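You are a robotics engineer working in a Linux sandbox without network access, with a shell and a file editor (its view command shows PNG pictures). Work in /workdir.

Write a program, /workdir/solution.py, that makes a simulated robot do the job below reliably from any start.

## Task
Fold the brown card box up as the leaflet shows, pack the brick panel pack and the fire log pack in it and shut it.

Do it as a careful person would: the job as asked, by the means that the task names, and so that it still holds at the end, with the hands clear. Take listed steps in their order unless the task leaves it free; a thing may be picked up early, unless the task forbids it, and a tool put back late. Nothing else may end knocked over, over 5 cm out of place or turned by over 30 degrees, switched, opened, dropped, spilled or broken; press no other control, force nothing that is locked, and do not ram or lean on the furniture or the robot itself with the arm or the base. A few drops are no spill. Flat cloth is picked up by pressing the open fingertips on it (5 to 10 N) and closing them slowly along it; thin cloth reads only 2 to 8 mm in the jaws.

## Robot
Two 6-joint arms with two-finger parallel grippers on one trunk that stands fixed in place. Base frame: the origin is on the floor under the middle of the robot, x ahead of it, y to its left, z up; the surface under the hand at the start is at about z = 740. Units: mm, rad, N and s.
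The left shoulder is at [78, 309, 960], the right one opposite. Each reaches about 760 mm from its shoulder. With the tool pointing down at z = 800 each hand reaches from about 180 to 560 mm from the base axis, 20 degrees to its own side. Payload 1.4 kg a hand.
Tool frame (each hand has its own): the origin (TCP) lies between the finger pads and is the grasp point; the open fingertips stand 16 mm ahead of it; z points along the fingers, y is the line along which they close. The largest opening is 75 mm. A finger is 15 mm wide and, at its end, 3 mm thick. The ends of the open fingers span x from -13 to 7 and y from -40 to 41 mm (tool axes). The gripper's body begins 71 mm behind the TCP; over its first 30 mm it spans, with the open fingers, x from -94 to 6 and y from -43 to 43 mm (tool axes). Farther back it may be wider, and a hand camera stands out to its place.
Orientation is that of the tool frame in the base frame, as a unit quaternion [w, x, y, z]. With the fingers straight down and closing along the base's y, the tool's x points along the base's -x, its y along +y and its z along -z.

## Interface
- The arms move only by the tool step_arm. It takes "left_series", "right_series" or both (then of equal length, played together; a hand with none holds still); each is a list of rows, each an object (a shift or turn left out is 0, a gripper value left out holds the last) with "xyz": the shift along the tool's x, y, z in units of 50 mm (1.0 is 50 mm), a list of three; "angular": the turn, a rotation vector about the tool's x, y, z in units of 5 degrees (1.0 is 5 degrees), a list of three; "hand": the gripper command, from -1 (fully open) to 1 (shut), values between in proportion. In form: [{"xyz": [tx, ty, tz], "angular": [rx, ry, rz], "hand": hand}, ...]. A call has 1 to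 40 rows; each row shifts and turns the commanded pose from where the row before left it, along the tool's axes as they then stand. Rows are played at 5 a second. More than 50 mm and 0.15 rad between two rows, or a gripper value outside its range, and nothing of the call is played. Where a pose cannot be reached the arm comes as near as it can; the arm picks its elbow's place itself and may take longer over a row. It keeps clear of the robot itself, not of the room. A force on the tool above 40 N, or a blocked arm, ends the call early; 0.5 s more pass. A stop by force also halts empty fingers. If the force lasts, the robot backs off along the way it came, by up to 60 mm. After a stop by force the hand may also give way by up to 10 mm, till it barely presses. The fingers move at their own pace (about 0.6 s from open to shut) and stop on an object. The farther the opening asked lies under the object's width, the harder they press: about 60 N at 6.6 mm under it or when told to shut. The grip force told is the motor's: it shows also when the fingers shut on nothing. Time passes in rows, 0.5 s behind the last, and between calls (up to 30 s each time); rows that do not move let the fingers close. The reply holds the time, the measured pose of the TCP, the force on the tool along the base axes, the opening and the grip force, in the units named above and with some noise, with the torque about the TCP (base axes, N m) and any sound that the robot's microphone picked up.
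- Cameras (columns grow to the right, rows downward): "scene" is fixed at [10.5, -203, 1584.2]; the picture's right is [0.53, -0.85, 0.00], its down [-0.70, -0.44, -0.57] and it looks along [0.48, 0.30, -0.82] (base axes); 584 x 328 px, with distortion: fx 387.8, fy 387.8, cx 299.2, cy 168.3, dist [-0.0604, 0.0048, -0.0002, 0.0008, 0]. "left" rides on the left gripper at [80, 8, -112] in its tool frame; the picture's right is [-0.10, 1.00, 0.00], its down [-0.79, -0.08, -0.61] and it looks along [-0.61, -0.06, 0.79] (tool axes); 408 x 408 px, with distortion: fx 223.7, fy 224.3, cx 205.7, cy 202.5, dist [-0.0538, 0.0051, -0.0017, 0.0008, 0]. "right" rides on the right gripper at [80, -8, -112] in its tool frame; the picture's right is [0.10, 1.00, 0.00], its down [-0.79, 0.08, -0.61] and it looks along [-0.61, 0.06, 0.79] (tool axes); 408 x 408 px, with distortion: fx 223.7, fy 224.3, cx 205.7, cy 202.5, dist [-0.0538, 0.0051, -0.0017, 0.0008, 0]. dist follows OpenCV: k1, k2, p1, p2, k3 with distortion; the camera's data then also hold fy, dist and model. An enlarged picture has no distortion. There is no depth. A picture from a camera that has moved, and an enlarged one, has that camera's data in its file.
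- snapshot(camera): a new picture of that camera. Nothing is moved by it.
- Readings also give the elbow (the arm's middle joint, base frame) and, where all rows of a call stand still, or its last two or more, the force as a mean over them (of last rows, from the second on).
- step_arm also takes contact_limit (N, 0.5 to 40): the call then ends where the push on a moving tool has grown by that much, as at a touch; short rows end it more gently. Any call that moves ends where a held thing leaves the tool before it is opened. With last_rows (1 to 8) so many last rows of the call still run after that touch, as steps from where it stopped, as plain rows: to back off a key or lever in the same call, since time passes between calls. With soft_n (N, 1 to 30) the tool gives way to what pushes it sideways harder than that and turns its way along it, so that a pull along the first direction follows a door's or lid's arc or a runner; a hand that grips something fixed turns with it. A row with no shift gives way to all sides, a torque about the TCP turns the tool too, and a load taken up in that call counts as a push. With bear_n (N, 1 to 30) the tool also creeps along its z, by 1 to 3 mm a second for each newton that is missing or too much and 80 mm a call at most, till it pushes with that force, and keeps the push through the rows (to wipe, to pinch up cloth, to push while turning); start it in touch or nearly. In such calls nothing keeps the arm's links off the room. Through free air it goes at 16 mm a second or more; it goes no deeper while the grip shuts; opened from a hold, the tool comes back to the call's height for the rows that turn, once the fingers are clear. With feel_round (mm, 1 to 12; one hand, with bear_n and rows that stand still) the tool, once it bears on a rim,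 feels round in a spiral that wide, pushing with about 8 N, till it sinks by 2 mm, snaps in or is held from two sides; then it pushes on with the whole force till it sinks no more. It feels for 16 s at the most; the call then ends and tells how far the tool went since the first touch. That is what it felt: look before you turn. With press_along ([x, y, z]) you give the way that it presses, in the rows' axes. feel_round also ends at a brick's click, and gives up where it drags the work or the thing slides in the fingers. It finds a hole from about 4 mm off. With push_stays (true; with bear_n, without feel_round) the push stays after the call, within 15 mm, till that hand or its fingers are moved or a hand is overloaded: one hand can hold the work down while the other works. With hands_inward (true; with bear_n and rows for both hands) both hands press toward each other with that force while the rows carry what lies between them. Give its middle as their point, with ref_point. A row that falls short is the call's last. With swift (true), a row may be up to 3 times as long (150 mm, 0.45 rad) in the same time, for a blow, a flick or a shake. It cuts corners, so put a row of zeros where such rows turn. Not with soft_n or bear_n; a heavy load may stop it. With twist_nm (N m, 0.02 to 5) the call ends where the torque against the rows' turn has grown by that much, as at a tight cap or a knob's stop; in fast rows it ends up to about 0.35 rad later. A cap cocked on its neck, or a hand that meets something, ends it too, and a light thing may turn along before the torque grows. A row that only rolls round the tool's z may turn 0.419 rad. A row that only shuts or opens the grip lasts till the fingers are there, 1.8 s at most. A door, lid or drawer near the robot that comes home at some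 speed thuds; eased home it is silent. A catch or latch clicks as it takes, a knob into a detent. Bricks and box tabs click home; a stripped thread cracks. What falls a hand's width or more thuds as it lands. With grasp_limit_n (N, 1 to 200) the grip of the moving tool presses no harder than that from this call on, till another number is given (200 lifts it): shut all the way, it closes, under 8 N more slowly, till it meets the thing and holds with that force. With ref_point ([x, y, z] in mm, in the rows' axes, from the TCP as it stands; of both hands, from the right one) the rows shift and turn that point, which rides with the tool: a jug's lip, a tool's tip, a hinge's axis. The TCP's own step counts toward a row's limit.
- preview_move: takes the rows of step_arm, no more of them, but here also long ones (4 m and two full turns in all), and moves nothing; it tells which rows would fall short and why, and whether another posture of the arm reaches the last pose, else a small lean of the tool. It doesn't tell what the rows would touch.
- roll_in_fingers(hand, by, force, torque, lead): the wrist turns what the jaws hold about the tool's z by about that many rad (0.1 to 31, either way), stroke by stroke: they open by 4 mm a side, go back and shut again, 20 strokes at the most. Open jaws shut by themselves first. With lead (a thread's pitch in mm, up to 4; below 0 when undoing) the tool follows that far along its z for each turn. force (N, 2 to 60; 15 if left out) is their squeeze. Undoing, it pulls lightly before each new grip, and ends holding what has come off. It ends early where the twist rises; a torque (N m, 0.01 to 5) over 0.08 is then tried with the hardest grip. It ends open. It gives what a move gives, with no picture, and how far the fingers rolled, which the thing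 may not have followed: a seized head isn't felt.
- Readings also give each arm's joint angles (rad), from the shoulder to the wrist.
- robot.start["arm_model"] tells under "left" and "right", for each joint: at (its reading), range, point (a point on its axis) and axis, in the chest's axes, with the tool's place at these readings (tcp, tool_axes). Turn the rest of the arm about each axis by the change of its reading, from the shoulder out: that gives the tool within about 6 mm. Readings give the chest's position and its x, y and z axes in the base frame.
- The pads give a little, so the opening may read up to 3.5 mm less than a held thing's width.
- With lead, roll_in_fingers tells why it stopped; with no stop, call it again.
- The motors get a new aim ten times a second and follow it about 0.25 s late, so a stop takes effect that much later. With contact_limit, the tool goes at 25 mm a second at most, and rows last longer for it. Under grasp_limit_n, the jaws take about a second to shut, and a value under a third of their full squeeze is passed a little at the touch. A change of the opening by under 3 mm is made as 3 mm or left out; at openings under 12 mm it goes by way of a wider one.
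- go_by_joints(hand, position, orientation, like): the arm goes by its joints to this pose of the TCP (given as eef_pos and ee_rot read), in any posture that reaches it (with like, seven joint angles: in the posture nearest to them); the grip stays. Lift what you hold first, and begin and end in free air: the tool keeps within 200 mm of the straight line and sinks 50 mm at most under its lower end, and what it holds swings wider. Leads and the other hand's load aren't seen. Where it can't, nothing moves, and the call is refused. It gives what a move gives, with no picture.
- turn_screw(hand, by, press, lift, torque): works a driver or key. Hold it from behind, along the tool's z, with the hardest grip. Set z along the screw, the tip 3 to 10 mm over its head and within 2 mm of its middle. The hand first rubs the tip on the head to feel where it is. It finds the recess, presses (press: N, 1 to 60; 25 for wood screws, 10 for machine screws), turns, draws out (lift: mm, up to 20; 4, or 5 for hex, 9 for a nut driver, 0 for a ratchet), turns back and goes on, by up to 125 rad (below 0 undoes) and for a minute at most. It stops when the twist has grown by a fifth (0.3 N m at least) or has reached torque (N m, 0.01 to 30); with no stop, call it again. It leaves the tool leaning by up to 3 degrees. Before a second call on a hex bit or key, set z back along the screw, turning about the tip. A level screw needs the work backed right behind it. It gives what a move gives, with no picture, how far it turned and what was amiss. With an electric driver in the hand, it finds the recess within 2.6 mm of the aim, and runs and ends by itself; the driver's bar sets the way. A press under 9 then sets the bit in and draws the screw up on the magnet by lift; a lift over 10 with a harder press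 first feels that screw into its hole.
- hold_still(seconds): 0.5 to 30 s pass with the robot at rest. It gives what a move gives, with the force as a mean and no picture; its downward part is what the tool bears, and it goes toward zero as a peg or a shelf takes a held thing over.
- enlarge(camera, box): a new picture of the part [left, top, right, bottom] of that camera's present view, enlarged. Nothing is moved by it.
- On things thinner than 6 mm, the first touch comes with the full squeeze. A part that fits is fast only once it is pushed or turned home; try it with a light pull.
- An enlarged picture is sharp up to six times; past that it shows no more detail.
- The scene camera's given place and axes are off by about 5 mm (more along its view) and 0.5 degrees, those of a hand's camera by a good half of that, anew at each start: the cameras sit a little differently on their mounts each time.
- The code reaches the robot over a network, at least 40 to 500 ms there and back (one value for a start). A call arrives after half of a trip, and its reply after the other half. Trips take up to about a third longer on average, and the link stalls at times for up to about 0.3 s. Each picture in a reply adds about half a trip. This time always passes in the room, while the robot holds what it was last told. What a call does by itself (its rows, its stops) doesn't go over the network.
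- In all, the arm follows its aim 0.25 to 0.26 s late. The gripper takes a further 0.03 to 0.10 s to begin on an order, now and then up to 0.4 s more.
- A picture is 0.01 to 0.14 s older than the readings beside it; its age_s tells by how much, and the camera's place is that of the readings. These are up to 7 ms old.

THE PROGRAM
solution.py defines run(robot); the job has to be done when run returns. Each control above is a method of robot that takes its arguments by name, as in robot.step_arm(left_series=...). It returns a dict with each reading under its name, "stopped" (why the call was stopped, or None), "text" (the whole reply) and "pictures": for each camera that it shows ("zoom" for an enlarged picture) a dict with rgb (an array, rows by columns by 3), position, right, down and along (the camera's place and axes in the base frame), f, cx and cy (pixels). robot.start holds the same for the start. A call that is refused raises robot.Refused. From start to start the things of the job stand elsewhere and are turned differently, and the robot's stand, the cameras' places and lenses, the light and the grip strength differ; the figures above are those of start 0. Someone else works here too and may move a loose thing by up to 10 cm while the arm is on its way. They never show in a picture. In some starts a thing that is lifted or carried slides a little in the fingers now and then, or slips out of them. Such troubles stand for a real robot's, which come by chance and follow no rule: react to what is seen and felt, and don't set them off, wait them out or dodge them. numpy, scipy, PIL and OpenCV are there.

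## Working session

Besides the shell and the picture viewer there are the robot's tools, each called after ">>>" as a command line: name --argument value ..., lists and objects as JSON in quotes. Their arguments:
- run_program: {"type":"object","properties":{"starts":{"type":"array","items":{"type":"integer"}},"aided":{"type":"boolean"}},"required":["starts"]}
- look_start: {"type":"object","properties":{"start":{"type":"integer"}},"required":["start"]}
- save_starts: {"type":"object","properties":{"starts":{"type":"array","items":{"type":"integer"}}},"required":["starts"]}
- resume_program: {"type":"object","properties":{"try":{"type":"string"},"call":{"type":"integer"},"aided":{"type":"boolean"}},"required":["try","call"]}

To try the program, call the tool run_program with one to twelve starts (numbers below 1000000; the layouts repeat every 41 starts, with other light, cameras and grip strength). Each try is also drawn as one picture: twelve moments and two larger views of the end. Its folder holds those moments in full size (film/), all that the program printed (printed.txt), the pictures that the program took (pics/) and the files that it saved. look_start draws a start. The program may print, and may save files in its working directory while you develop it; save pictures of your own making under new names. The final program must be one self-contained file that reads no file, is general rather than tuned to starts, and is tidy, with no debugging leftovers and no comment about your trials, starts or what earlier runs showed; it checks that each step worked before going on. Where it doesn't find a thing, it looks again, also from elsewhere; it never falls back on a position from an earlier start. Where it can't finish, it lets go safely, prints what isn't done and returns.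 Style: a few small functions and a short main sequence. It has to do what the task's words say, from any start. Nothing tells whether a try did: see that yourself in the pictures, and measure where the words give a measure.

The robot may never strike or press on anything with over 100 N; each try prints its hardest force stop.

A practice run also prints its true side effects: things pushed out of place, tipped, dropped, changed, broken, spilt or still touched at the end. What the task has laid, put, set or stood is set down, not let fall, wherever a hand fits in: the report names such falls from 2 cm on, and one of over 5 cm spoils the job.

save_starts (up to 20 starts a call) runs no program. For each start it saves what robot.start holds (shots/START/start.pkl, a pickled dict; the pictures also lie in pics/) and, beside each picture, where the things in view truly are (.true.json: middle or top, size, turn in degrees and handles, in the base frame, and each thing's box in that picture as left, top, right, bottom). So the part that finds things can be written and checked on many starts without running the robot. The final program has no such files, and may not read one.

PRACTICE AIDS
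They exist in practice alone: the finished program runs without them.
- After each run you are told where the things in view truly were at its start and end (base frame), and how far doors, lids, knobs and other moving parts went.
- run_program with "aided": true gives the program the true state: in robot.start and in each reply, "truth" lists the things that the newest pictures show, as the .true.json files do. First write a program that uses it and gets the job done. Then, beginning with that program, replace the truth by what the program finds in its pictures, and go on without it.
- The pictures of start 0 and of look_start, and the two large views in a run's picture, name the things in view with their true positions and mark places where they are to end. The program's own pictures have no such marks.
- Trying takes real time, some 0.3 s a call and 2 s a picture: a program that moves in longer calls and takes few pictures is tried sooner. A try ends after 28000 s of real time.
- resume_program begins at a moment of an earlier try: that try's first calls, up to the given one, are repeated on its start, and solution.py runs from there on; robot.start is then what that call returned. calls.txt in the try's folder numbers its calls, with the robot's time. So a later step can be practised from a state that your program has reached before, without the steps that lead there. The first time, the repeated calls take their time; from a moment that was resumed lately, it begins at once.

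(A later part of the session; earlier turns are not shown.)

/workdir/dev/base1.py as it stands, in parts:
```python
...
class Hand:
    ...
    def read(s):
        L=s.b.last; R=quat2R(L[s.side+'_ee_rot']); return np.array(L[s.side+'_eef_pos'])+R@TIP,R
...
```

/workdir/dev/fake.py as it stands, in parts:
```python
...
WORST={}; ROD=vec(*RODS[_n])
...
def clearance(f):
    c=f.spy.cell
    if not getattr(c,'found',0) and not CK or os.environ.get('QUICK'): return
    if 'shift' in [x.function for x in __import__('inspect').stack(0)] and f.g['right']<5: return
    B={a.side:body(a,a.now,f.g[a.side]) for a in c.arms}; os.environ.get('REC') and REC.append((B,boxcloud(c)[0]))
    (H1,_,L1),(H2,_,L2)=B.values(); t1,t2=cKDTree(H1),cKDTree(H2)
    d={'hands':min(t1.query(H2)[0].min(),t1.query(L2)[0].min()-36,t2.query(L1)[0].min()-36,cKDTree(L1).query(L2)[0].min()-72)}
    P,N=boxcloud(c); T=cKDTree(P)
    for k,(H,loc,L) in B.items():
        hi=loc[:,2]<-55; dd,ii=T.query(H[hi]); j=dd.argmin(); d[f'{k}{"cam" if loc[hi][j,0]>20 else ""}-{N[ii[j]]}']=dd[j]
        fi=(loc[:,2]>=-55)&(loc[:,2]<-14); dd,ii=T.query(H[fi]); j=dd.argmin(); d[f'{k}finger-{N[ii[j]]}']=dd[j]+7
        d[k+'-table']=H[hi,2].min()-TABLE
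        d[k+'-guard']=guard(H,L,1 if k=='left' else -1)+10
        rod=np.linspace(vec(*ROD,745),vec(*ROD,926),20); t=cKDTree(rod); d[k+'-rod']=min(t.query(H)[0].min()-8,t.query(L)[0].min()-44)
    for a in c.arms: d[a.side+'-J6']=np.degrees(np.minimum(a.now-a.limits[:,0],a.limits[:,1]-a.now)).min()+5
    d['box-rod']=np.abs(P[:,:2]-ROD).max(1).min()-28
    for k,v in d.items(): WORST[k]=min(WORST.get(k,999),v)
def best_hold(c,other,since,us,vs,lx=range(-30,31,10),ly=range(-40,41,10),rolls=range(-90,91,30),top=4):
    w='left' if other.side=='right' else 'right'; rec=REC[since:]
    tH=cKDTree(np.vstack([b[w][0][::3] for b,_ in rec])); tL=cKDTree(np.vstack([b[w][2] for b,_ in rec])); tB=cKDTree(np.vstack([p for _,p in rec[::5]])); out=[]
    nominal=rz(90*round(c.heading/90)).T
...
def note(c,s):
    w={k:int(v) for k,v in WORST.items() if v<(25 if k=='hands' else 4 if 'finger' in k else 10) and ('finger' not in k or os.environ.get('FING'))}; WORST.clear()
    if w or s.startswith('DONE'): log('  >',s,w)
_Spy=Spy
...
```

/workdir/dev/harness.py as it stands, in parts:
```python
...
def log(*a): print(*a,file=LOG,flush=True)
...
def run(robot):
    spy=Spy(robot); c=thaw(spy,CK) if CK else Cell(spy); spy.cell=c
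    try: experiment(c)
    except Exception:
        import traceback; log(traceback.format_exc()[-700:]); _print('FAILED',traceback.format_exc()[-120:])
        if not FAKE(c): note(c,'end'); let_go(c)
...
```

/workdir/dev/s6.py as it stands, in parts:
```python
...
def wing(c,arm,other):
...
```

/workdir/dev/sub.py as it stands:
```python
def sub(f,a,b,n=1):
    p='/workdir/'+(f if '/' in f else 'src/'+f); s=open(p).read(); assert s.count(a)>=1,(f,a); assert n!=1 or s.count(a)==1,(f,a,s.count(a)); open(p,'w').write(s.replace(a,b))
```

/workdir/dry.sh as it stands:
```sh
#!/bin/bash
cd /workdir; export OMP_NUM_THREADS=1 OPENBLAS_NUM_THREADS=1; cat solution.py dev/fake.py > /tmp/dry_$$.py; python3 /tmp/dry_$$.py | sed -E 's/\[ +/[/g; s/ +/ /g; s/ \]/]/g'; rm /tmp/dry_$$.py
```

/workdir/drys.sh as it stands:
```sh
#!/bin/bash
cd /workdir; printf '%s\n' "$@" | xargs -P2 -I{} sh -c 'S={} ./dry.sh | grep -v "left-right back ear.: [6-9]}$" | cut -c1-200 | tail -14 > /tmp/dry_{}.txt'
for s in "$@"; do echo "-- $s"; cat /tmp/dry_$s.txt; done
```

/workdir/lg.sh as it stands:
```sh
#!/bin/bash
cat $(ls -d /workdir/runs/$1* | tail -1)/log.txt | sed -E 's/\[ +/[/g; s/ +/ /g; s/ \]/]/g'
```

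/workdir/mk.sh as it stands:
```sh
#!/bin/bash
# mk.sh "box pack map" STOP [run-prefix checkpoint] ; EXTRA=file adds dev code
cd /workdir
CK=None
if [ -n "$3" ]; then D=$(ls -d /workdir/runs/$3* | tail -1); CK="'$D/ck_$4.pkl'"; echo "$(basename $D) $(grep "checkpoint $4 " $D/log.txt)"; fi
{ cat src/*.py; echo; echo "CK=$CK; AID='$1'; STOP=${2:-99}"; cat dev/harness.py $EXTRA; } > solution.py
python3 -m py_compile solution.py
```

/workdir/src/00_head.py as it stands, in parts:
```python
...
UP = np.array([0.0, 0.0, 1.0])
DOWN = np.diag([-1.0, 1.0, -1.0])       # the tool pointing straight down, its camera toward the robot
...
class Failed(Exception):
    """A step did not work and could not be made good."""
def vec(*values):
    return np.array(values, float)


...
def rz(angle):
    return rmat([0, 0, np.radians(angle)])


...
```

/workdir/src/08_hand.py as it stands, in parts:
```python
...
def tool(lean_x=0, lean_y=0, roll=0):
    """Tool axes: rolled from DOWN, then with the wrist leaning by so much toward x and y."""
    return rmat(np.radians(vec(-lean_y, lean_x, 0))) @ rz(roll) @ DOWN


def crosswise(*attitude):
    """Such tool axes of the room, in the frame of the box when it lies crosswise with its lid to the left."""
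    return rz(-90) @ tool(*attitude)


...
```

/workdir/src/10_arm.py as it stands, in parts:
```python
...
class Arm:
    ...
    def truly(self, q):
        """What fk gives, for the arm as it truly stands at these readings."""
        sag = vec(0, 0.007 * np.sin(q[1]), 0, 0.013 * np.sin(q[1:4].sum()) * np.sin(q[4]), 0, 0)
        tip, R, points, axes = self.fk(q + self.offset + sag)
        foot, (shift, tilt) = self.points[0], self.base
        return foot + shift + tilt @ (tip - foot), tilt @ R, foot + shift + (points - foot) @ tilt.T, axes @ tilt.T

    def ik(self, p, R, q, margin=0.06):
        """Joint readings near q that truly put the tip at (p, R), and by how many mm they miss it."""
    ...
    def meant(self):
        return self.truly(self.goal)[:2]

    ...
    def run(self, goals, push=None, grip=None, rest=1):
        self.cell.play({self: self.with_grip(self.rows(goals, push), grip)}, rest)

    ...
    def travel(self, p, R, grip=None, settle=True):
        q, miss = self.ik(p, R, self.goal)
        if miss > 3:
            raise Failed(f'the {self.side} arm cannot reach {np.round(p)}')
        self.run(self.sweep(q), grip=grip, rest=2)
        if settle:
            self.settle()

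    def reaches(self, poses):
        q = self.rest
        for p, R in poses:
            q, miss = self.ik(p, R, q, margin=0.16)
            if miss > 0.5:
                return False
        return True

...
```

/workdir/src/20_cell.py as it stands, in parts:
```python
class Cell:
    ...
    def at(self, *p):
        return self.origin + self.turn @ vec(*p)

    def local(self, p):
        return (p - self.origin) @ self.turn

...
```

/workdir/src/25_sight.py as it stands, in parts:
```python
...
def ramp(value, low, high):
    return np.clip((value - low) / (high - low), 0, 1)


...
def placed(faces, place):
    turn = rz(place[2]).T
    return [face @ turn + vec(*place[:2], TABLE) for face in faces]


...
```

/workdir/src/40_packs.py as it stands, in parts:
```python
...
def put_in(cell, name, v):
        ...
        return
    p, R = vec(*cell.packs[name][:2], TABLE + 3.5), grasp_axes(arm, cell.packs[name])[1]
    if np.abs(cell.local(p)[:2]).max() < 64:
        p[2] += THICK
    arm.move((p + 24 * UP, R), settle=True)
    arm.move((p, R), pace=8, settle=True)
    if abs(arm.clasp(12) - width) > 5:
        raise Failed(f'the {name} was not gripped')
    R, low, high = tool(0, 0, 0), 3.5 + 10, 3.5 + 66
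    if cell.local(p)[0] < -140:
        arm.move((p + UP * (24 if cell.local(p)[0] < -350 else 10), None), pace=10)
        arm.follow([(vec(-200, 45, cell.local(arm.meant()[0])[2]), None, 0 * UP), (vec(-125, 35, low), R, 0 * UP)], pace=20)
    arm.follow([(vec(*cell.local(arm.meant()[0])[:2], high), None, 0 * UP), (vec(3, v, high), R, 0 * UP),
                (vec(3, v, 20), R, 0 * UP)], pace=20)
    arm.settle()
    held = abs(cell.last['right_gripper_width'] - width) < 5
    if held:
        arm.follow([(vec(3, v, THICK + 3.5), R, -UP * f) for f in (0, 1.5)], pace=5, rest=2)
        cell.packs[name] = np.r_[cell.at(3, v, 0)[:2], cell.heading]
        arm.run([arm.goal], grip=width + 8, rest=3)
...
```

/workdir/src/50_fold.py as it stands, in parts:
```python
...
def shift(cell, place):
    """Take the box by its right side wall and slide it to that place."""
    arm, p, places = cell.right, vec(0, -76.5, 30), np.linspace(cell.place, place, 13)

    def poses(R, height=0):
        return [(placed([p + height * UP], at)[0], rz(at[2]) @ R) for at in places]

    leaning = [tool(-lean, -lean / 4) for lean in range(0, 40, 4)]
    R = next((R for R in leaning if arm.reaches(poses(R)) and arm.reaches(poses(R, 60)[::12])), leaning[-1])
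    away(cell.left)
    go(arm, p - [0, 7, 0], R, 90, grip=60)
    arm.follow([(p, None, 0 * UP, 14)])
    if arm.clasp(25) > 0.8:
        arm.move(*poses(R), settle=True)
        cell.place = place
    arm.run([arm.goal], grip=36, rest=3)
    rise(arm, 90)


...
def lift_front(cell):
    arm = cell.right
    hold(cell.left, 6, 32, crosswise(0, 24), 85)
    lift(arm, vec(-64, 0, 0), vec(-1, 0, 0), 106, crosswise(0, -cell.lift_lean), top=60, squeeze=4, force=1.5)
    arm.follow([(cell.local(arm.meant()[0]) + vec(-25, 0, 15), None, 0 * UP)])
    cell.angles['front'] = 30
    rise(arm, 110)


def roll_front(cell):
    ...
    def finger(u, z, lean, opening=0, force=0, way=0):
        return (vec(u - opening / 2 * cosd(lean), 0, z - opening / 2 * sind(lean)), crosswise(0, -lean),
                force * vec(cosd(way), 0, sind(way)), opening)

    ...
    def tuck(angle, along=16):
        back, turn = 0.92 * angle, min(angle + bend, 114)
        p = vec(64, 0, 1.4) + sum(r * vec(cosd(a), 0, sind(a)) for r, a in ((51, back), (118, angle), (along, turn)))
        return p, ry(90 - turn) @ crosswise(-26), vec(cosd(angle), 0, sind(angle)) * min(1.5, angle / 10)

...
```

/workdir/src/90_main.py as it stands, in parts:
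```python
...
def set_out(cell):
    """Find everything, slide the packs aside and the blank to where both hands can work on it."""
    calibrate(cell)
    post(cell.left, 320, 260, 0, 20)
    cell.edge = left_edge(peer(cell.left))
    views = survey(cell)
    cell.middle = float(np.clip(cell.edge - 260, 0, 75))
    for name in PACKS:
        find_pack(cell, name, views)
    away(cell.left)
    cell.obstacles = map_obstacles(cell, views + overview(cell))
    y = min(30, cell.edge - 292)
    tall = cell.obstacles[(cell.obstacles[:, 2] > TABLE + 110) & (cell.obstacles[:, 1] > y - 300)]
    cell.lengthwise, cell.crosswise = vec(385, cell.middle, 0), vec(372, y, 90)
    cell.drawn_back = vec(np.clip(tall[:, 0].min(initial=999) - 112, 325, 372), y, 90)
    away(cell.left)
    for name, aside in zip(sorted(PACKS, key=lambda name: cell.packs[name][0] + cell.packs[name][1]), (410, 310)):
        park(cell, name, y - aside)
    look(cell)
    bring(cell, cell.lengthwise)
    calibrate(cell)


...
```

```bash
cd /workdir && python3 - <<'E'
exec(open('/workdir/dev/sub.py').read())
sub('10_arm.py','''        q, miss = self.ik(p, R, self.goal)
        if miss > 3:
            raise Failed(f'the {self.side} arm cannot reach {np.round(p)}')
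        self.run(self.sweep''','''        q, miss = min((self.ik(p, R, seed) for seed in (self.goal, self.rest)), key=lambda found: max(found[1], 0.5))
        if miss > 3:
            raise Failed(f'the {self.side} arm cannot reach {np.round(p)}')
        self.run(self.sweep''')
sub('drys.sh','grep -v "left-right back ear.: [6-9]}$"','grep -v "left-[a-z]* back ear.: [6-9]}$\\|J6.: 8}$\\|left-tuck.: 0, .left-right wing.: 7}"')
E
./mk.sh "box pack map" 99; ./drys.sh 9 13 1 19 7 3
```

```text
-- 9
 File "/tmp/dry_9379.py", line 1392, in fill
 pack(cell, name, 27 if name == 'brick panel pack' else -29)
 ~~~~^^^^^^^^^^^^^^^^^^^^^^^^^^^^^^^^^^^^^^^^^^^^^^^^^^^^^^^
 File "/tmp/dry_9379.py", line 1533, in g
 f(c,*a); c.done=COUNT[0]; checkpoint(c,COUNT[0])
 ~^^^^^^
 File "/tmp/dry_9379.py", line 1051, in pack
 raise Failed(f'the {name} is not in the box')
Failed: the fire log pack is not in the box

FAILED 9.py", line 1051, in pack
 raise Failed(f'the {name} is not in the box')
Failed: the fire log pack is not in the box

-- 13
 File "/tmp/dry_9381.py", line 1386, in fold_up
 fold(cell, vec(310, np.clip(cell.edge - 242, 0, 100), 0), {arm.side + ' wing': 84}, fold_wing, arm)
 ~~~~^^^^^^^^^^^^^^^^^^^^^^^^^^^^^^^^^^^^^^^^^^^^^^^^^^^^^^^^^^^^^^^^^^^^^^^^^^^^^^^^^^^^^^^^^^^^^^^
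 File "/tmp/dry_9381.py", line 1533, in g
 f(c,*a); c.done=COUNT[0]; checkpoint(c,COUNT[0])
 ~^^^^^^
 File "/tmp/dry_9381.py", line 1348, in fold
 raise Failed(f'the {" and ".join(least)} would not stay folded')
Failed: the right wing would not stay folded

FAILED fold
 raise Failed(f'the {" and ".join(least)} would not stay folded')
Failed: the right wing would not stay folded

-- 1
 File "/tmp/dry_9396.py", line 1392, in fill
 pack(cell, name, 27 if name == 'brick panel pack' else -29)
 ~~~~^^^^^^^^^^^^^^^^^^^^^^^^^^^^^^^^^^^^^^^^^^^^^^^^^^^^^^^
 File "/tmp/dry_9396.py", line 1533, in g
 f(c,*a); c.done=COUNT[0]; checkpoint(c,COUNT[0])
 ~^^^^^^
 File "/tmp/dry_9396.py", line 1051, in pack
 raise Failed(f'the {name} is not in the box')
Failed: the brick panel pack is not in the box

FAILED y", line 1051, in pack
 raise Failed(f'the {name} is not in the box')
Failed: the brick panel pack is not in the box

-- 19
 File "/tmp/dry_9405.py", line 1392, in fill
 pack(cell, name, 27 if name == 'brick panel pack' else -29)
 ~~~~^^^^^^^^^^^^^^^^^^^^^^^^^^^^^^^^^^^^^^^^^^^^^^^^^^^^^^^
 File "/tmp/dry_9405.py", line 1533, in g
 f(c,*a); c.done=COUNT[0]; checkpoint(c,COUNT[0])
 ~^^^^^^
 File "/tmp/dry_9405.py", line 1051, in pack
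 raise Failed(f'the {name} is not in the box')
Failed: the fire log pack is not in the box

FAILED 5.py", line 1051, in pack
 raise Failed(f'the {name} is not in the box')
Failed: the fire log pack is not in the box

-- 7
 > roll_front {'left-right back ear': 8, 'right-rod': 5}
 > put_in fire log pack {'right-J6': 8}
 > shut_lid {'left-tuck': 0, 'left-right wing': 7}
 > DONE {}
-- 3
 > roll_front {'left-right back ear': 8, 'right-rod': 5}
 > put_in brick panel pack {'right-J6': 8}
 > shut_lid {'left-tuck': 0, 'left-right wing': 7}
 > DONE {}Traceback (most recent call last):
  File "<stdin>", line 9, in <module>
  File "<string>", line 2, in sub
FileNotFoundError: [Errno 2] No such file or directory: '/workdir/src/drys.sh'
```

```bash
cd /workdir && cat > drys.sh <<'E'
#!/bin/bash
cd /workdir; printf '%s\n' "$@" | xargs -P2 -I{} sh -c 'S={} ./dry.sh > /tmp/dry_{}.txt'
for s in "$@"; do echo "-- $s"; grep '^ >\|^!!\|^Failed\|Error' /tmp/dry_$s.txt | sed -E "s/'left-[a-z]* back ear': [6-9],? ?//; s/'[a-z]*-J6': [89],? ?//g; s/'left-tuck': 0, 'left-right wing': 7//" | grep -v '[^E] {}$' | awk '!s[$0]++' | cut -c1-200 | head -12; done
E
python3 - <<'E'
exec(open('/workdir/dev/sub.py').read())
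sub('dev/fake.py',"    for k,v in d.items(): WORST[k]=min(WORST.get(k,999),v)\n","""    for k,v in d.items():
        if v<WORST.get(k,999): WORST[k]=v; WHERE[k]=(c.right if 'right-' in k or k=='hands' else c.left).truly((c.right if 'right-' in k or k=='hands' else c.left).now)[0],[x.function for x in __import__('inspect').stack(0)][4:9]
WHERE={}
""")
sub('dev/fake.py',"log('  >',s,w)","log('  >',s,w,*[WHERE[k] for k in w if 'rod' in k or k=='hands' or 'guard' in k])")
E
./mk.sh "box pack map" 99; QUICK=1 ./drys.sh 9 13; ./drys.sh 3
```

```text
-- 9
!! the right arm cannot reach [327. -170. 767.]
Failed: the fire log pack is not in the box
-- 13
!! the right arm cannot reach [456. 30. 830.]
Failed: the right wing would not stay folded
-- 3
 > roll_front {'right-rod': 5} (array([372. , -247.2, 751.2]), ['follow', 'roll_front', 'g', 'fold_front', 'fold'])
 > DONE {}
```

```bash
cd /workdir && python3 - <<'E'
exec(open('/workdir/dev/sub.py').read())
f='50_fold.py'
sub(f,'''    def poses(R, height=0):
        return [(placed([p + height * UP], at)[0], rz(at[2]) @ R) for at in places]
''','''    def poses(R, offset=0):
        return [(placed([p + offset], at)[0], rz(at[2]) @ R) for at in places]
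''')
sub(f,"arm.reaches(poses(R, 60)[::12])","arm.reaches(poses(R, vec(0, -12, 60))[::12])")
sub(f,"106, crosswise(0, -cell.lift_lean)","106, crosswise(-8, -cell.lift_lean)")
sub(f,"crosswise(0, -lean),\n                force","crosswise(-8 * ramp(u, -40, -120), -lean),\n                force")
sub('90_main.py',"- 112, 325, 372)","- 135, 330, 372)")
sub('40_packs.py','''    R, low, high = tool(0, 0, 0), 3.5 + 10, 3.5 + 66
''','''    halfway = R if R[0, 0] < 0 < -R[1, 0] else DOWN
    R, low, high = tool(), 3.5 + 10, 3.5 + 66
''')
sub('40_packs.py',"cell.local(arm.meant()[0])[2]), None, 0 * UP), (vec(-125, 35, low)","cell.local(arm.meant()[0])[2]), cell.turn.T @ halfway, 0 * UP),\n                    (vec(-125, 35, low)")
E
./mk.sh "box pack map" 99; ./drys.sh 9 13 1 19 3 16
```

```text
-- 9
 > calibrate {'hands': 21} (array([380.9, 96.1, 810.]), ['run', 'travel', 'looks_at_blank', 'calibrate', 'g'])
 > lift {'left-right back ear': 9}
 > roll_front {'left-right back ear': 9}
 > put_in fire log pack {'right-rod': 9, } (array([326.7, -203.2, 767.5]), ['follow', 'put_in', 'g', 'put_in', 'pack'])
 > DONE {}
-- 13
 > lift {'left-right back ear': 9}
 > roll_front {'left-right back ear': 9}
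 > DONE {}
-- 1
 > lift {'left-right back ear': 9}
 > roll_front {'left-right back ear': 9}
 > put_in brick panel pack {'right-rod': 9, } (array([326.6, -209.4, 767.5]), ['follow', 'put_in', 'g', 'put_in', 'pack'])
 > DONE {}
-- 19
 > lift {'left-right back ear': 9}
 > roll_front {'left-right back ear': 9}
 > DONE {}
-- 3
 > DONE {}
-- 16
 > lift {'left-right back ear': 9}
 > roll_front {'left-right back ear': 9}
 > DONE {}
```

```bash
cd /workdir && sed -i 's/vec(-200, 45, cell/vec(-200, 60, cell/' src/40_packs.py && ./mk.sh "box pack map" 99 && QUICK=1 ./drys.sh 0 9
```

```text
-- 0
 > DONE {}
-- 9
 > DONE {}
```

>>> run_program --starts '[0,9,13]' --aided true

```text
start 0: the program crashed; ended at 1440 s after 772 calls; force stops 0; side effects: none; picture: runs/058_start0/film.png
truly, at the start (base frame, mm): brown card box middle [400.0, 26.0, 741.0], turned -66.0 degrees; brick panel pack middle [437.0, -188.0, 748.0], turned -82.0 degrees; brown card box inside top [402.0, 27.0, 743.0], turned -66.0 degrees; fire log pack middle [567.0, -209.0, 748.0], turned -74.0 degrees; brass tie rod middle [555.0, -309.0, 836.0], turned 90.0 degrees; brown card box right front ear middle [359.0, -103.0, 741.0], turned to -0.0 degrees (shut 90.0, open 0.0); brown card box right side middle [441.0, -67.0, 741.0], turned to -0.0 degrees (shut 90.0, open 0.0); stair tread middle [532.0, -420.0, 773.0], turned 96.0 degrees; brown card box inner wall middle [265.0, -32.0, 741.0], turned to -0.0 degrees (shut 90.0, open 0.0); brown card box wall top middle [292.0, -21.0, 741.0], turned to -0.0 degrees (shut 90.0, open 0.0); stair tread middle [653.0, -307.0, 773.0], turned 84.0 degrees; brown card box front wall middle [318.0, -10.0, 741.0], turned to -0.0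 degrees (shut 90.0, open 0.0); brown card box right back ear middle [523.0, -31.0, 741.0], turned to 0.0 degrees (shut 90.0, open 0.0); brown card box left back ear middle [441.0, 156.0, 741.0], turned to 0.0 degrees (shut 90.0, open 0.0); brown card box left lid wing middle [526.0, 181.0, 741.0], turned to 0.0 degrees (shut 90.0, open 0.0); brown card box back wall middle [483.0, 62.0, 741.0], turned to -0.0 degrees (shut 90.0, open 0.0)
truly, at the end (base frame, mm): brown card box middle [377.0, -68.0, 742.0], turned 1.0 degrees; brick panel pack middle [322.0, -475.0, 748.0], turned -133.0 degrees; brown card box inside top [377.0, -66.0, 743.0], turned 1.0 degrees; fire log pack middle [314.0, -374.0, 748.0], turned -103.0 degrees; brown card box inner wall middle [380.0, -185.0, 784.0], turned to 37.3 degrees (shut 90.0, open 0.0); brown card box left front ear middle [326.0, -131.0, 772.0], turned to 87.5 degrees (shut 90.0, open 0.0); brown card box left side middle [296.0, -70.0, 767.0], turned to 79.2 degrees (shut 90.0, open 0.0); brown card box wall top middle [380.0, -184.0, 756.0], turned to 41.5 degrees (shut 90.0, open 0.0); brown card box lid flap middle [371.0, 186.0, 742.0], turned to 0.0 degrees (shut 90.0, open 0.0); brown card box right front ear middle [430.0, -128.0, 771.0], turned to 89.0 degrees (shut 90.0, open 0.0); brown card box left lid wing middle [282.0, 107.0, 742.0], turned to 0.1 degrees (shut 90.0, open 0.0); brown card box front wall middle [380.0, -157.0, 747.0], turned to 13.2 degrees (shut 90.0, open 0.0); brown card box lid middle [373.0, 106.0, 742.0], turned to 0.0 degrees (shut 90.0, open 0.0); brown card box left back ear middle [322.0, -5.0, 772.0], turned to 81.7 degrees (shut 90.0, open 0.0); brass tie rod middle [555.0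, -309.0, 836.0], turned 90.0 degrees; brown card box right side middle [458.0, -66.0, 767.0], turned to 81.3 degrees (shut 90.0, open 0.0)
truly, parts that move: brown card box right front ear turns from 90 (shut) to 0 (open) degrees: -0 at the start, -4.1 to 150 on the way, 89 at the end; brown card box right side turns from 90 (shut) to 0 (open) degrees: -0 at the start, -0 to 136.6 on the way, 81.3 at the end; brown card box inner wall turns from 90 (shut) to 0 (open) degrees: -0 at the start, -0 to 87.9 on the way, 37.3 at the end; brown card box wall top turns from 90 (shut) to 0 (open) degrees: -0 at the start, -0 to 93.2 on the way, 41.5 at the end; brown card box front wall turns from 90 (shut) to 0 (open) degrees: -0 at the start, -0 to 93.3 on the way, 13.2 at the end; brown card box right back ear turns from 90 (shut) to 0 (open) degrees: 0 at the start, -4.1 to 140 on the way, 81.8 at the end; brown card box left back ear turns from 90 (shut) to 0 (open) degrees: 0 at the start, -2.4 to 140.1 on the way, 81.7 at the end; brown card box left lid wing turns from 90 (shut) to 0 (open) degrees: 0 at the start, 0 to 0.1 on the way, 0.1 at the end
FAILED 'the {" and ".join(least)} would not stay folded')
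<run_path>.Failed: the front and top and inner would not stay folded

Traceback (most recent call last):
  File "solution.py", line 1473, in run
    try: experiment(c)
         ~~~~~~~~~~^^^
  File "solution.py", line 1546, in experiment
    set_out(c); fold_up(c); fill(c); shut(c); note(c,'DONE')
                ~~~~~~~^^^
  File "solution.py", line 1384, in fold_up
    fold(cell, cell.drawn_back, {'front': 80, 'top': 60, 'inner': 70}, fold_front)
    ~~~~^^^^^^^^^^^^^^^^^^^^^^^^^^^^^^^^^^^^^^^^^^^^^^^^^^^^^^^^^^^^^^^^^^^^^^^^^^
  File "solution.py", line 1535, in g
    f(c,*a); c.done=COUNT[0]; checkpoint(c,COUNT[0])
    ~^^^^^^
  File "solution.py", line 1350, in fold
    raise Failed(f'the {" and ".join(least)} would not stay folded')
<run_path>.Failed: the front and top and inner would not stay folded

During handling of the above exception, another exception occurred:

Traceback (most recent call last):
  File "solution.py", line 1476, in run
    if not FAKE(c): note(c,'end'); let_go(c)
                                   ~~~~~~^^^
  File "solution.py", line 727, in let_go
    arm.run([arm.goal], rest=2)
    ~~~~~~~^^^^^^^^^^^^^^^^^^^^
  File "solution.py", line 297, in run
    self.cell.play({self: self.with_grip(self.rows(goals, push), grip)}, rest)
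    ~~~~~~~~~~~~~~^^^^^^^^^^^^^^^^^^^^^^^^^^^^^^^^^^^^^^^^^^^^^^^^^^^^^^^^^^^^
  File "solution.py", line 401, in play
    self.last = self.robot.step_arm(**calls, **options)
                ~~~~~~~~~~~~~~~~~~~^^^^^^^^^^^^^^^^^^^^
  File "solution.py", line 1444, in f
    names=[n for n in names[:names.index('experiment')] if n not in('play','run','g','follow','move','fold','fold_up')]
                             ~~~~~~~~~~~^^^^^^^^^^^^^^
ValueError: 'experiment' is not in list

start 9: the program crashed; ended at 1556 s after 797 calls; force stops 0; side effects: none; picture: runs/058_start9/film.png
truly, at the start (base frame, mm): brown card box middle [381.0, 49.0, 741.0], turned -50.0 degrees; brick panel pack middle [590.0, -63.0, 748.0], turned 35.0 degrees; brown card box inside top [383.0, 50.0, 743.0], turned -50.0 degrees; fire log pack middle [463.0, -139.0, 748.0], turned 76.0 degrees; brown card box left side middle [316.0, 128.0, 741.0], turned to -0.0 degrees (shut 90.0, open 0.0); stair tread middle [434.0, -642.0, 773.0], turned -94.0 degrees; brown card box left front ear middle [247.0, 70.0, 741.0], turned to -0.0 degrees (shut 90.0, open 0.0); brown card box left back ear middle [384.0, 185.0, 741.0], turned to 0.0 degrees (shut 90.0, open 0.0); brown card box front wall middle [312.0, -8.0, 741.0], turned to -0.0 degrees (shut 90.0, open 0.0); brown card box back wall middle [450.0, 107.0, 741.0], turned to -0.0 degrees (shut 90.0, open 0.0); stair tread middle [500.0, -638.0, 773.0], turned -85.0 degrees; brown card box wall top middle [290.0, -27.0, 741.0], turned to -0.0 degrees (shut 90.0, open 0.0); brown card box left lid wing middle [459.0, 233.0, 741.0], turned to 0.0 degrees (shut 90.0, open 0.0); stair floor board middle [525.0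, -480.0, 771.0], turned -90.0 degrees; brown card box inner wall middle [268.0, -45.0, 741.0], turned to -0.0 degrees (shut 90.0, open 0.0); stair tread middle [433.0, -320.0, 773.0], turned 96.0 degrees
truly, at the end (base frame, mm): brown card box middle [308.0, 80.0, 742.0], turned -89.0 degrees; brick panel pack middle [274.0, -281.0, 748.0], turned 16.0 degrees; brown card box inside top [309.0, 80.0, 743.0], turned -89.0 degrees; fire log pack middle [308.0, -396.0, 748.0], turned 31.0 degrees; brass tie rod middle [455.0, -208.0, 836.0], turned 90.0 degrees; brown card box left side middle [306.0, 157.0, 767.0], turned to 89.2 degrees (shut 90.0, open 0.0); brown card box right side middle [309.0, 3.0, 767.0], turned to 89.2 degrees (shut 90.0, open 0.0); brown card box wall top middle [247.0, 79.0, 793.0], turned to 89.5 degrees (shut 90.0, open 0.0); brown card box left back ear middle [373.0, 130.0, 767.0], turned to 79.3 degrees (shut 90.0, open 0.0); brown card box right back ear middle [372.0, 33.0, 767.0], turned to 85.2 degrees (shut 90.0, open 0.0); brown card box front wall middle [243.0, 79.0, 767.0], turned to 89.4 degrees (shut 90.0, open 0.0); brown card box back wall middle [398.0, 82.0, 742.0], turned to -0.0 degrees (shut 90.0, open 0.0); brown card box left lid wing middle [483.0, 174.0, 742.0], turned to 0.5 degrees (shut 90.0, open 0.0); brown card box right lid wing middle [487.0, -7.0, 742.0], turned to 0.0 degrees (shut 90.0, open 0.0); brown card box lid middle [482.0, 83.0, 741.0], turned to 0.0 degrees (shut 90.0, open 0.0); stair tread middle [433.0, -320.0, 773.0], turned 96.0 degrees
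truly, parts that move: brown card box left side turns from 90 (shut) to 0 (open) degrees: -0 at the start, -0 to 136.7 on the way, 89.2 at the end; brown card box left front ear turns from 90 (shut) to 0 (open) degrees: -0 at the start, -4.3 to 149.5 on the way, 89.6 at the end; brown card box left back ear turns from 90 (shut) to 0 (open) degrees: 0 at the start, -4.3 to 135.1 on the way, 79.3 at the end; brown card box front wall turns from 90 (shut) to 0 (open) degrees: -0 at the start, -0.1 to 92.9 on the way, 89.4 at the end; brown card box back wall turns from 90 (shut) to 0 (open) degrees: -0 at the start, -2.5 to 1.6 on the way, -0 at the end; brown card box wall top turns from 90 (shut) to 0 (open) degrees: -0 at the start, -0 to 93.1 on the way, 89.5 at the end; brown card box left lid wing turns from 90 (shut) to 0 (open) degrees: 0 at the start, 0 to 0.5 on the way, 0.5 at the end; brown card box inner wall turns from 90 (shut) to 0 (open) degrees: -0 at the start, -0 to 102.7 on the way, 89.7 at the end
FAILED aise Failed(f'the {" and ".join(least)} would not stay folded')
<run_path>.Failed: the right wing would not stay folded

Traceback (most recent call last):
  File "solution.py", line 1473, in run
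    try: experiment(c)
         ~~~~~~~~~~^^^
  File "solution.py", line 1546, in experiment
    set_out(c); fold_up(c); fill(c); shut(c); note(c,'DONE')
                ~~~~~~~^^^
  File "solution.py", line 1388, in fold_up
    fold(cell, vec(310, np.clip(cell.edge - 242, 0, 100), 0), {arm.side + ' wing': 84}, fold_wing, arm)
    ~~~~^^^^^^^^^^^^^^^^^^^^^^^^^^^^^^^^^^^^^^^^^^^^^^^^^^^^^^^^^^^^^^^^^^^^^^^^^^^^^^^^^^^^^^^^^^^^^^^
  File "solution.py", line 1535, in g
    f(c,*a); c.done=COUNT[0]; checkpoint(c,COUNT[0])
    ~^^^^^^
  File "solution.py", line 1350, in fold
    raise Failed(f'the {" and ".join(least)} would not stay folded')
<run_path>.Failed: the right wing would not stay folded

During handling of the above exception, another exception occurred:

Traceback (most recent call last):
  File "solution.py", line 1476, in run
    if not FAKE(c): note(c,'end'); let_go(c)
                                   ~~~~~~^^^
  File "solution.py", line 727, in let_go
    arm.run([arm.goal], rest=2)
    ~~~~~~~^^^^^^^^^^^^^^^^^^^^
  File "solution.py", line 297, in run
    self.cell.play({self: self.with_grip(self.rows(goals, push), grip)}, rest)
    ~~~~~~~~~~~~~~^^^^^^^^^^^^^^^^^^^^^^^^^^^^^^^^^^^^^^^^^^^^^^^^^^^^^^^^^^^^
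  File "solution.py", line 401, in play
    self.last = self.robot.step_arm(**calls, **options)
                ~~~~~~~~~~~~~~~~~~~^^^^^^^^^^^^^^^^^^^^
  File "solution.py", line 1444, in f
    names=[n for n in names[:names.index('experiment')] if n not in('play','run','g','follow','move','fold','fold_up')]
                             ~~~~~~~~~~~^^^^^^^^^^^^^^
ValueError: 'experiment' is not in list

start 13: the program crashed; ended at 1643 s after 867 calls; force stops 1, the hardest at 40 N; side effects: none; picture: runs/058_start13/film.png
truly, at the start (base frame, mm): brown card box middle [416.0, 214.0, 741.0], turned -112.0 degrees; brick panel pack middle [484.0, -58.0, 748.0], turned 139.0 degrees; brown card box inside top [417.0, 213.0, 743.0], turned -112.0 degrees; fire log pack middle [728.0, 72.0, 748.0], turned 9.0 degrees; brown card box front wall middle [332.0, 247.0, 741.0], turned to -0.0 degrees (shut 90.0, open 0.0); brown card box wall top middle [305.0, 258.0, 741.0], turned to -0.0 degrees (shut 90.0, open 0.0); brown card box inner wall middle [279.0, 269.0, 741.0], turned to -0.0 degrees (shut 90.0, open 0.0); brown card box left front ear middle [370.0, 342.0, 741.0], turned to -0.0 degrees (shut 90.0, open 0.0); brown card box right front ear middle [294.0, 153.0, 741.0], turned to -0.0 degrees (shut 90.0, open 0.0); brown card box left side middle [453.0, 309.0, 741.0], turned to -0.0 degrees (shut 90.0, open 0.0); brown card box right side middle [378.0, 119.0, 741.0], turned to -0.0 degrees (shut 90.0, open 0.0); brown card box back wall middle [499.0, 181.0, 741.0], turned to -0.0 degrees (shut 90.0, open 0.0); brown card box left back ear middle [536.0, 276.0, 741.0], turned to 0.0 degrees (shut 90.0, open 0.0); brown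 card box right back ear middle [461.0, 86.0, 741.0], turned to 0.0 degrees (shut 90.0, open 0.0); stair tread middle [533.0, -592.0, 773.0], turned -94.0 degrees; stair tread middle [533.0, -270.0, 773.0], turned 96.0 degrees
truly, at the end (base frame, mm): brown card box middle [375.0, 24.0, 742.0], turned 5.0 degrees; brick panel pack middle [335.0, -376.0, 748.0], turned 93.0 degrees; brown card box inside top [375.0, 26.0, 743.0], turned 5.0 degrees; fire log pack middle [336.0, -282.0, 748.0], turned -27.0 degrees; brown card box inner wall middle [385.0, -92.0, 784.0], turned to 36.4 degrees (shut 90.0, open 0.0); brown card box left front ear middle [328.0, -46.0, 772.0], turned to 79.6 degrees (shut 90.0, open 0.0); brown card box lid flap middle [353.0, 277.0, 742.0], turned to 0.1 degrees (shut 90.0, open 0.0); brown card box left lid wing middle [269.0, 193.0, 742.0], turned to 0.1 degrees (shut 90.0, open 0.0); brown card box wall top middle [385.0, -91.0, 756.0], turned to 42.1 degrees (shut 90.0, open 0.0); brown card box lid middle [359.0, 198.0, 742.0], turned to 0.0 degrees (shut 90.0, open 0.0); brown card box left side middle [294.0, 17.0, 767.0], turned to 78.9 degrees (shut 90.0, open 0.0); brass tie rod middle [555.0, -158.0, 836.0], turned 90.0 degrees; brown card box left back ear middle [314.0, 88.0, 772.0], turned to 72.2 degrees (shut 90.0, open 0.0); brown card box front wall middle [382.0, -65.0, 747.0], turned to 13.2 degrees (shut 90.0, open 0.0); brown card box right front ear middle [432.0, -32.0, 771.0], turned to 88.9 degrees (shut 90.0, open 0.0); brown card box right back ear middle [422.0, 92.0, 772.0], turned to 83.8 degrees (shut 90.0, open 0.0)
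truly, parts that move: brown card box front wall turns from 90 (shut) to 0 (open) degrees: -0 at the start, -0.1 to 93.4 on the way, 13.2 at the end; brown card box wall top turns from 90 (shut) to 0 (open) degrees: -0 at the start, -0.7 to 95.5 on the way, 42.1 at the end; brown card box inner wall turns from 90 (shut) to 0 (open) degrees: -0 at the start, -0.4 to 82.2 on the way, 36.4 at the end; brown card box left front ear turns from 90 (shut) to 0 (open) degrees: -0 at the start, -1.5 to 150.4 on the way, 79.6 at the end; brown card box right front ear turns from 90 (shut) to 0 (open) degrees: -0 at the start, -2.3 to 149.9 on the way, 88.9 at the end; brown card box left side turns from 90 (shut) to 0 (open) degrees: -0 at the start, -0 to 135.1 on the way, 78.9 at the end; brown card box right side turns from 90 (shut) to 0 (open) degrees: -0 at the start, -0 to 135.5 on the way, 80.5 at the end; brown card box back wall turns from 90 (shut) to 0 (open) degrees: -0 at the start, -2.5 to 1.1 on the way, -0.2 at the end
a move was stopped: out of reach
a move was stopped: out of reach
a move was stopped: out of reach
a move was stopped: out of reach
a move was stopped: out of reach
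a move was stopped: out of reach
a move was stopped: out of reach
a move was stopped: stopped in row 4 (right hand): the force on the tool passed its limit at 40 N (the readings are from after the stop); the commande
FAILED 'the {" and ".join(least)} would not stay folded')
<run_path>.Failed: the front and top and inner would not stay folded

Traceback (most recent call last):
  File "solution.py", line 1473, in run
    try: experiment(c)
         ~~~~~~~~~~^^^
  File "solution.py", line 1546, in experiment
    set_out(c); fold_up(c); fill(c); shut(c); note(c,'DONE')
                ~~~~~~~^^^
  File "solution.py", line 1384, in fold_up
    fold(cell, cell.drawn_back, {'front': 80, 'top': 60, 'inner': 70}, fold_front)
    ~~~~^^^^^^^^^^^^^^^^^^^^^^^^^^^^^^^^^^^^^^^^^^^^^^^^^^^^^^^^^^^^^^^^^^^^^^^^^^
  File "solution.py", line 1535, in g
    f(c,*a); c.done=COUNT[0]; checkpoint(c,COUNT[0])
    ~^^^^^^
  File "solution.py", line 1350, in fold
    raise Failed(f'the {" and ".join(least)} would not stay folded')
<run_path>.Failed: the front and top and inner would not stay folded

During handling of the above exception, another exception occurred:

Traceback (most recent call last):
  File "solution.py", line 1476, in run
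    if not FAKE(c): note(c,'end'); let_go(c)
                                   ~~~~~~^^^
  File "solution.py", line 727, in let_go
    arm.run([arm.goal], rest=2)
    ~~~~~~~^^^^^^^^^^^^^^^^^^^^
  File "solution.py", line 297, in run
    self.cell.play({self: self.with_grip(self.rows(goals, push), grip)}, rest)
    ~~~~~~~~~~~~~~^^^^^^^^^^^^^^^^^^^^^^^^^^^^^^^^^^^^^^^^^^^^^^^^^^^^^^^^^^^^
  File "solution.py", line 401, in play
    self.last = self.robot.step_arm(**calls, **options)
                ~~~~~~~~~~~~~~~~~~~^^^^^^^^^^^^^^^^^^^^
  File "solution.py", line 1444, in f
    names=[n for n in names[:names.index('experiment')] if n not in('play','run','g','follow','move','fold','fold_up')]
                             ~~~~~~~~~~~^^^^^^^^^^^^^^
ValueError: 'experiment' is not in list
```

```bash
cd /workdir; sed -i "s/names\[:names.index('experiment')\] if n not in('play'/names[:-4] if n not in('experiment','play'/; s/; _print('FAILED',traceback.format_exc()\[-120:\])//; s/log(traceback.format_exc()\[-700:\])/log(traceback.format_exc()[-(120 if 'Failed: ' in traceback.format_exc()[-120:] else 700):])/" dev/harness.py; ./lg.sh 058_start9 | cut -c1-170 | head -130
```

```text
 box v1 0.70 d[-8.5 1. 2.] 
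 calib v2 11 0.65 d[0. -0. 0.] 
 > calibrate #77 box(381,49;40) 
 edge v3 316.0
 > survey #92 box(381,49;40) 
 pack v4 bric True 0.27 [590. -63. 35.] d[13. 4. -0.5]
 pack v5 fire False 0.21 None
 map v6 19640 [455. -208.]
 pack v7 fire True 0.32 [463. -139. 76.] d[4. -2. 1.2]
 > slide_pack fire log pack #115 box(357,70;30) 
 pack v8 fire False 0.20 [325. -380. 76.]
 pack v9 fire False 0.24 [319. -376. 36.]
 > slide_pack fire log pack #126 box(357,70;30) 
 pack v10 fire False 0.24 [305. -400. 36.]
 pack v11 bric True 0.31 [590. -63. 35.] d[14. 8. -1.2]
 > slide_pack brick panel pack #145 box(357,70;30) 
 pack v12 bric True 0.48 [274. -281. 16.] d[6. -1. -1.]
 box v13 0.89 d[-0.8 1.6 0.] 
 > drag #167 box(371,60;8) 
 box v14 0.88 d[-0.9 1.1 -0.2] 
 > drag #185 box(395,63;2) 
 box v15 0.88 d[-0.9 1.5 0.] 
 box v16 0.85 d[0.5 1. 0.] 
 calib v17 12 0.64 d[-0.2 0.2 0.] 
 > calibrate #263 box(395,63;2) 
== checkpoint 1 call 263 459s
 > lift #278 box(395,63;2) RS=8
 > fold_side right #287 box(395,63;2) RS=8
 box v18 0.89 d[0.8 -0.4 0.3] RS=7/8
 > lift #309 box(395,63;2) RS=74
 > fold_side right #321 box(395,63;2) RBE=-1 RFE=-1 RS=81
 box v19 0.89 d[0.5 -1. 0.3] RS=83/81
== checkpoint 2 call 328 590s
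 > lift #342 box(395,63;2) LS=5 RBE=-1 RFE=-1 RS=81
 > fold_side left #353 box(395,63;2) LS=5 RBE=-1 RFE=-1 RS=81
 box v20 0.89 d[0.5 -1. 0.3] LS=5/5
 > lift #377 box(395,63;2) LS=69 RBE=-1 RFE=-1 RS=81
 > fold_side left #386 box(395,63;2) LBE=-1 LFE=-1 LS=81 RBE=-1 RFE=-1 RS=81
 box v21 0.89 d[-0. -1. 0.] LS=79/81
== checkpoint 3 call 393 720s
 > fold_ear left back #410 box(394,63;2) LBE=80 LFE=-1 LS=81 RBE=-1 RFE=-1 RS=81
 box v22 0.89 d[2. 0.4 0.3] LBE=76/80
== checkpoint 4 call 417 775s
 > fold_ear right back #437 box(394,61;2) LBE=80 LFE=-1 LS=81 RBE=86 RFE=-1 RS=81
 box v23 0.89 d[1. -0. 0.3] RBE=87/86
== checkpoint 5 call 444 833s
 > fold_ear right front #457 box(393,62;2) back=-1 front=1 LBE=80 LFE=-1 LS=81 lid=1 RBE=86 RFE=89 RS=81
 box v24 0.89 d[2. -1.1 0.] RFE=90/89
== checkpoint 6 call 464 888s
 > fold_ear left front #484 box(393,63;2) back=-2 front=1 LBE=80 LFE=89 LS=81 lid=1 RBE=86 RFE=89 RS=81
 box v25 0.89 d[2. 0.4 -0.5] LFE=90/89
== checkpoint 7 call 491 951s
 > shift #503 box(329,32;90) LBE=80 LFE=88 LS=81 RBE=86 RFE=89 RS=81
 box v26 0.89 d[-0.5 0. 0.2] 
 > lift #523 box(329,32;90) front=52 inner=10 LBE=80 LFE=88 LS=81 RBE=86 RFE=89 RS=81 top=11
 > lift_front #524 box(329,32;90) front=21 LBE=80 LFE=88 LS=81 RBE=86 RFE=89 RS=81
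 box v27 0.89 d[-0. -1. 0.5] front=21/21
== checkpoint 8 call 530 1023s
 > roll_front #553 box(331,38;90 tilt1) back=1 front=89 inner=68 LBE=79 LFE=90 LS=90 RBE=85 RFE=90 RS=90 top=93
 #559 1075s lock_front<fold_front R[-62.3 -1.4 14.4] e[-3.9 -1.4 -7.6] w9.0 heard: click, click
 > lock_front #564 box(330,32;91) front=90 inner=99 LBE=79 LFE=90 LS=89 RBE=85 RFE=90 RS=89 top=80
 box v28 0.84 d[-0. 0.5 -1.] front=90/90 top=90/80 inner=90/99
== checkpoint 9 call 570 1090s
 > level_front #582 box(330,33;91) front=89 inner=90 LBE=79 LFE=90 LS=89 RBE=85 RFE=90 RS=89 top=90
 box v29 0.89 d[-1. -1.5 -0.5] front=88/89
== checkpoint 10 call 588 1118s
 > shift #598 box(308,80;1) front=89 inner=90 LBE=79 LFE=90 LS=89 RBE=85 RFE=90 RS=89 top=90
 box v30 0.89 d[1. -0. 0.] 
 > lift #620 box(308,80;1) front=89 inner=90 LBE=79 LFE=90 LS=89 RBE=85 RFE=90 RS=89 top=90
 > fold_wing right #631 box(308,80;1) front=89 inner=90 LBE=79 LFE=90 LS=89 RBE=85 RFE=90 RS=89 top=90
 box v31 0.89 d[1.5 -0. 0.] RW=1/0
 > lift #656 box(308,80;1) front=89 inner=90 LBE=79 LFE=90 LS=89 RBE=85 RFE=90 RS=89 top=90
 > fold_wing right #664 box(308,80;1) front=89 inner=90 LBE=79 LFE=90 LS=89 RBE=85 RFE=90 RS=89 top=90
 box v32 0.89 d[0.5 -0. 0.] RW=0/0
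 > lift #689 box(308,80;1) front=89 inner=90 LBE=79 LFE=90 LS=89 RBE=85 RFE=90 RS=89 top=90
 > fold_wing right #696 box(308,80;1) front=89 inner=90 LBE=79 LFE=90 LS=89 RBE=85 RFE=90 RS=89 top=90
 box v33 0.89 d[1.5 -0. 0.] RW=1/0
 > lift #718 box(308,80;1) front=89 inner=90 LBE=79 LFE=90 LS=89 RBE=85 RFE=90 RS=89 top=90
 > fold_wing right #727 box(308,80;1) front=89 inner=90 LBE=79 LFE=90 LS=89 RBE=85 RFE=90 RS=89 top=90
 box v34 0.89 d[0.5 -0.5 0.] RW=2/0
 > lift #748 box(308,80;1) front=89 inner=90 LBE=79 LFE=90 LS=89 RBE=85 RFE=90 RS=89 top=90
 > fold_wing right #756 box(308,80;1) front=89 inner=90 LBE=79 LFE=90 LS=89 RBE=85 RFE=90 RS=89 top=90
 box v35 0.89 d[0.5 0.5 0.] RW=3/0
 > lift #781 box(308,80;1) front=89 inner=90 LBE=79 LFE=90 LS=89 RBE=85 RFE=90 RS=89 top=90
 > fold_wing right #789 box(308,80;1) front=89 inner=90 LBE=79 LFE=90 LS=89 RBE=85 RFE=90 RS=89 top=90
 box v36 0.89 d[0. 0.5 0.] RW=4/0
 try: experiment(c)
 ~~~~~~~~~~^^^
 File "solution.py", line 1546, in experiment
 set_out(c); fold_up(c); fill(c); shut(c); note(c,'DONE')
 ~~~~~~~^^^
 File "solution.py", line 1388, in fold_up
 fold(cell, vec(310, np.clip(cell.edge - 242, 0, 100), 0), {arm.side + ' wing': 84}, fold_wing, arm)
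 ~~~~^^^^^^^^^^^^^^^^^^^^^^^^^^^^^^^^^^^^^^^^^^^^^^^^^^^^^^^^^^^^^^^^^^^^^^^^^^^^^^^^^^^^^^^^^^^^^^^
 File "solution.py", line 1535, in g
 f(c,*a); c.done=COUNT[0]; checkpoint(c,COUNT[0])
 ~^^^^^^
 File "solution.py", line 1350, in fold
 raise Failed(f'the {" and ".join(least)} would not stay folded')
<run_path>.Failed: the right wing would not stay folded

 > end #796 box(308,80;1) front=89 inner=90 LBE=79 LFE=90 LS=89 RBE=85 RFE=90 RS=89 top=90
```

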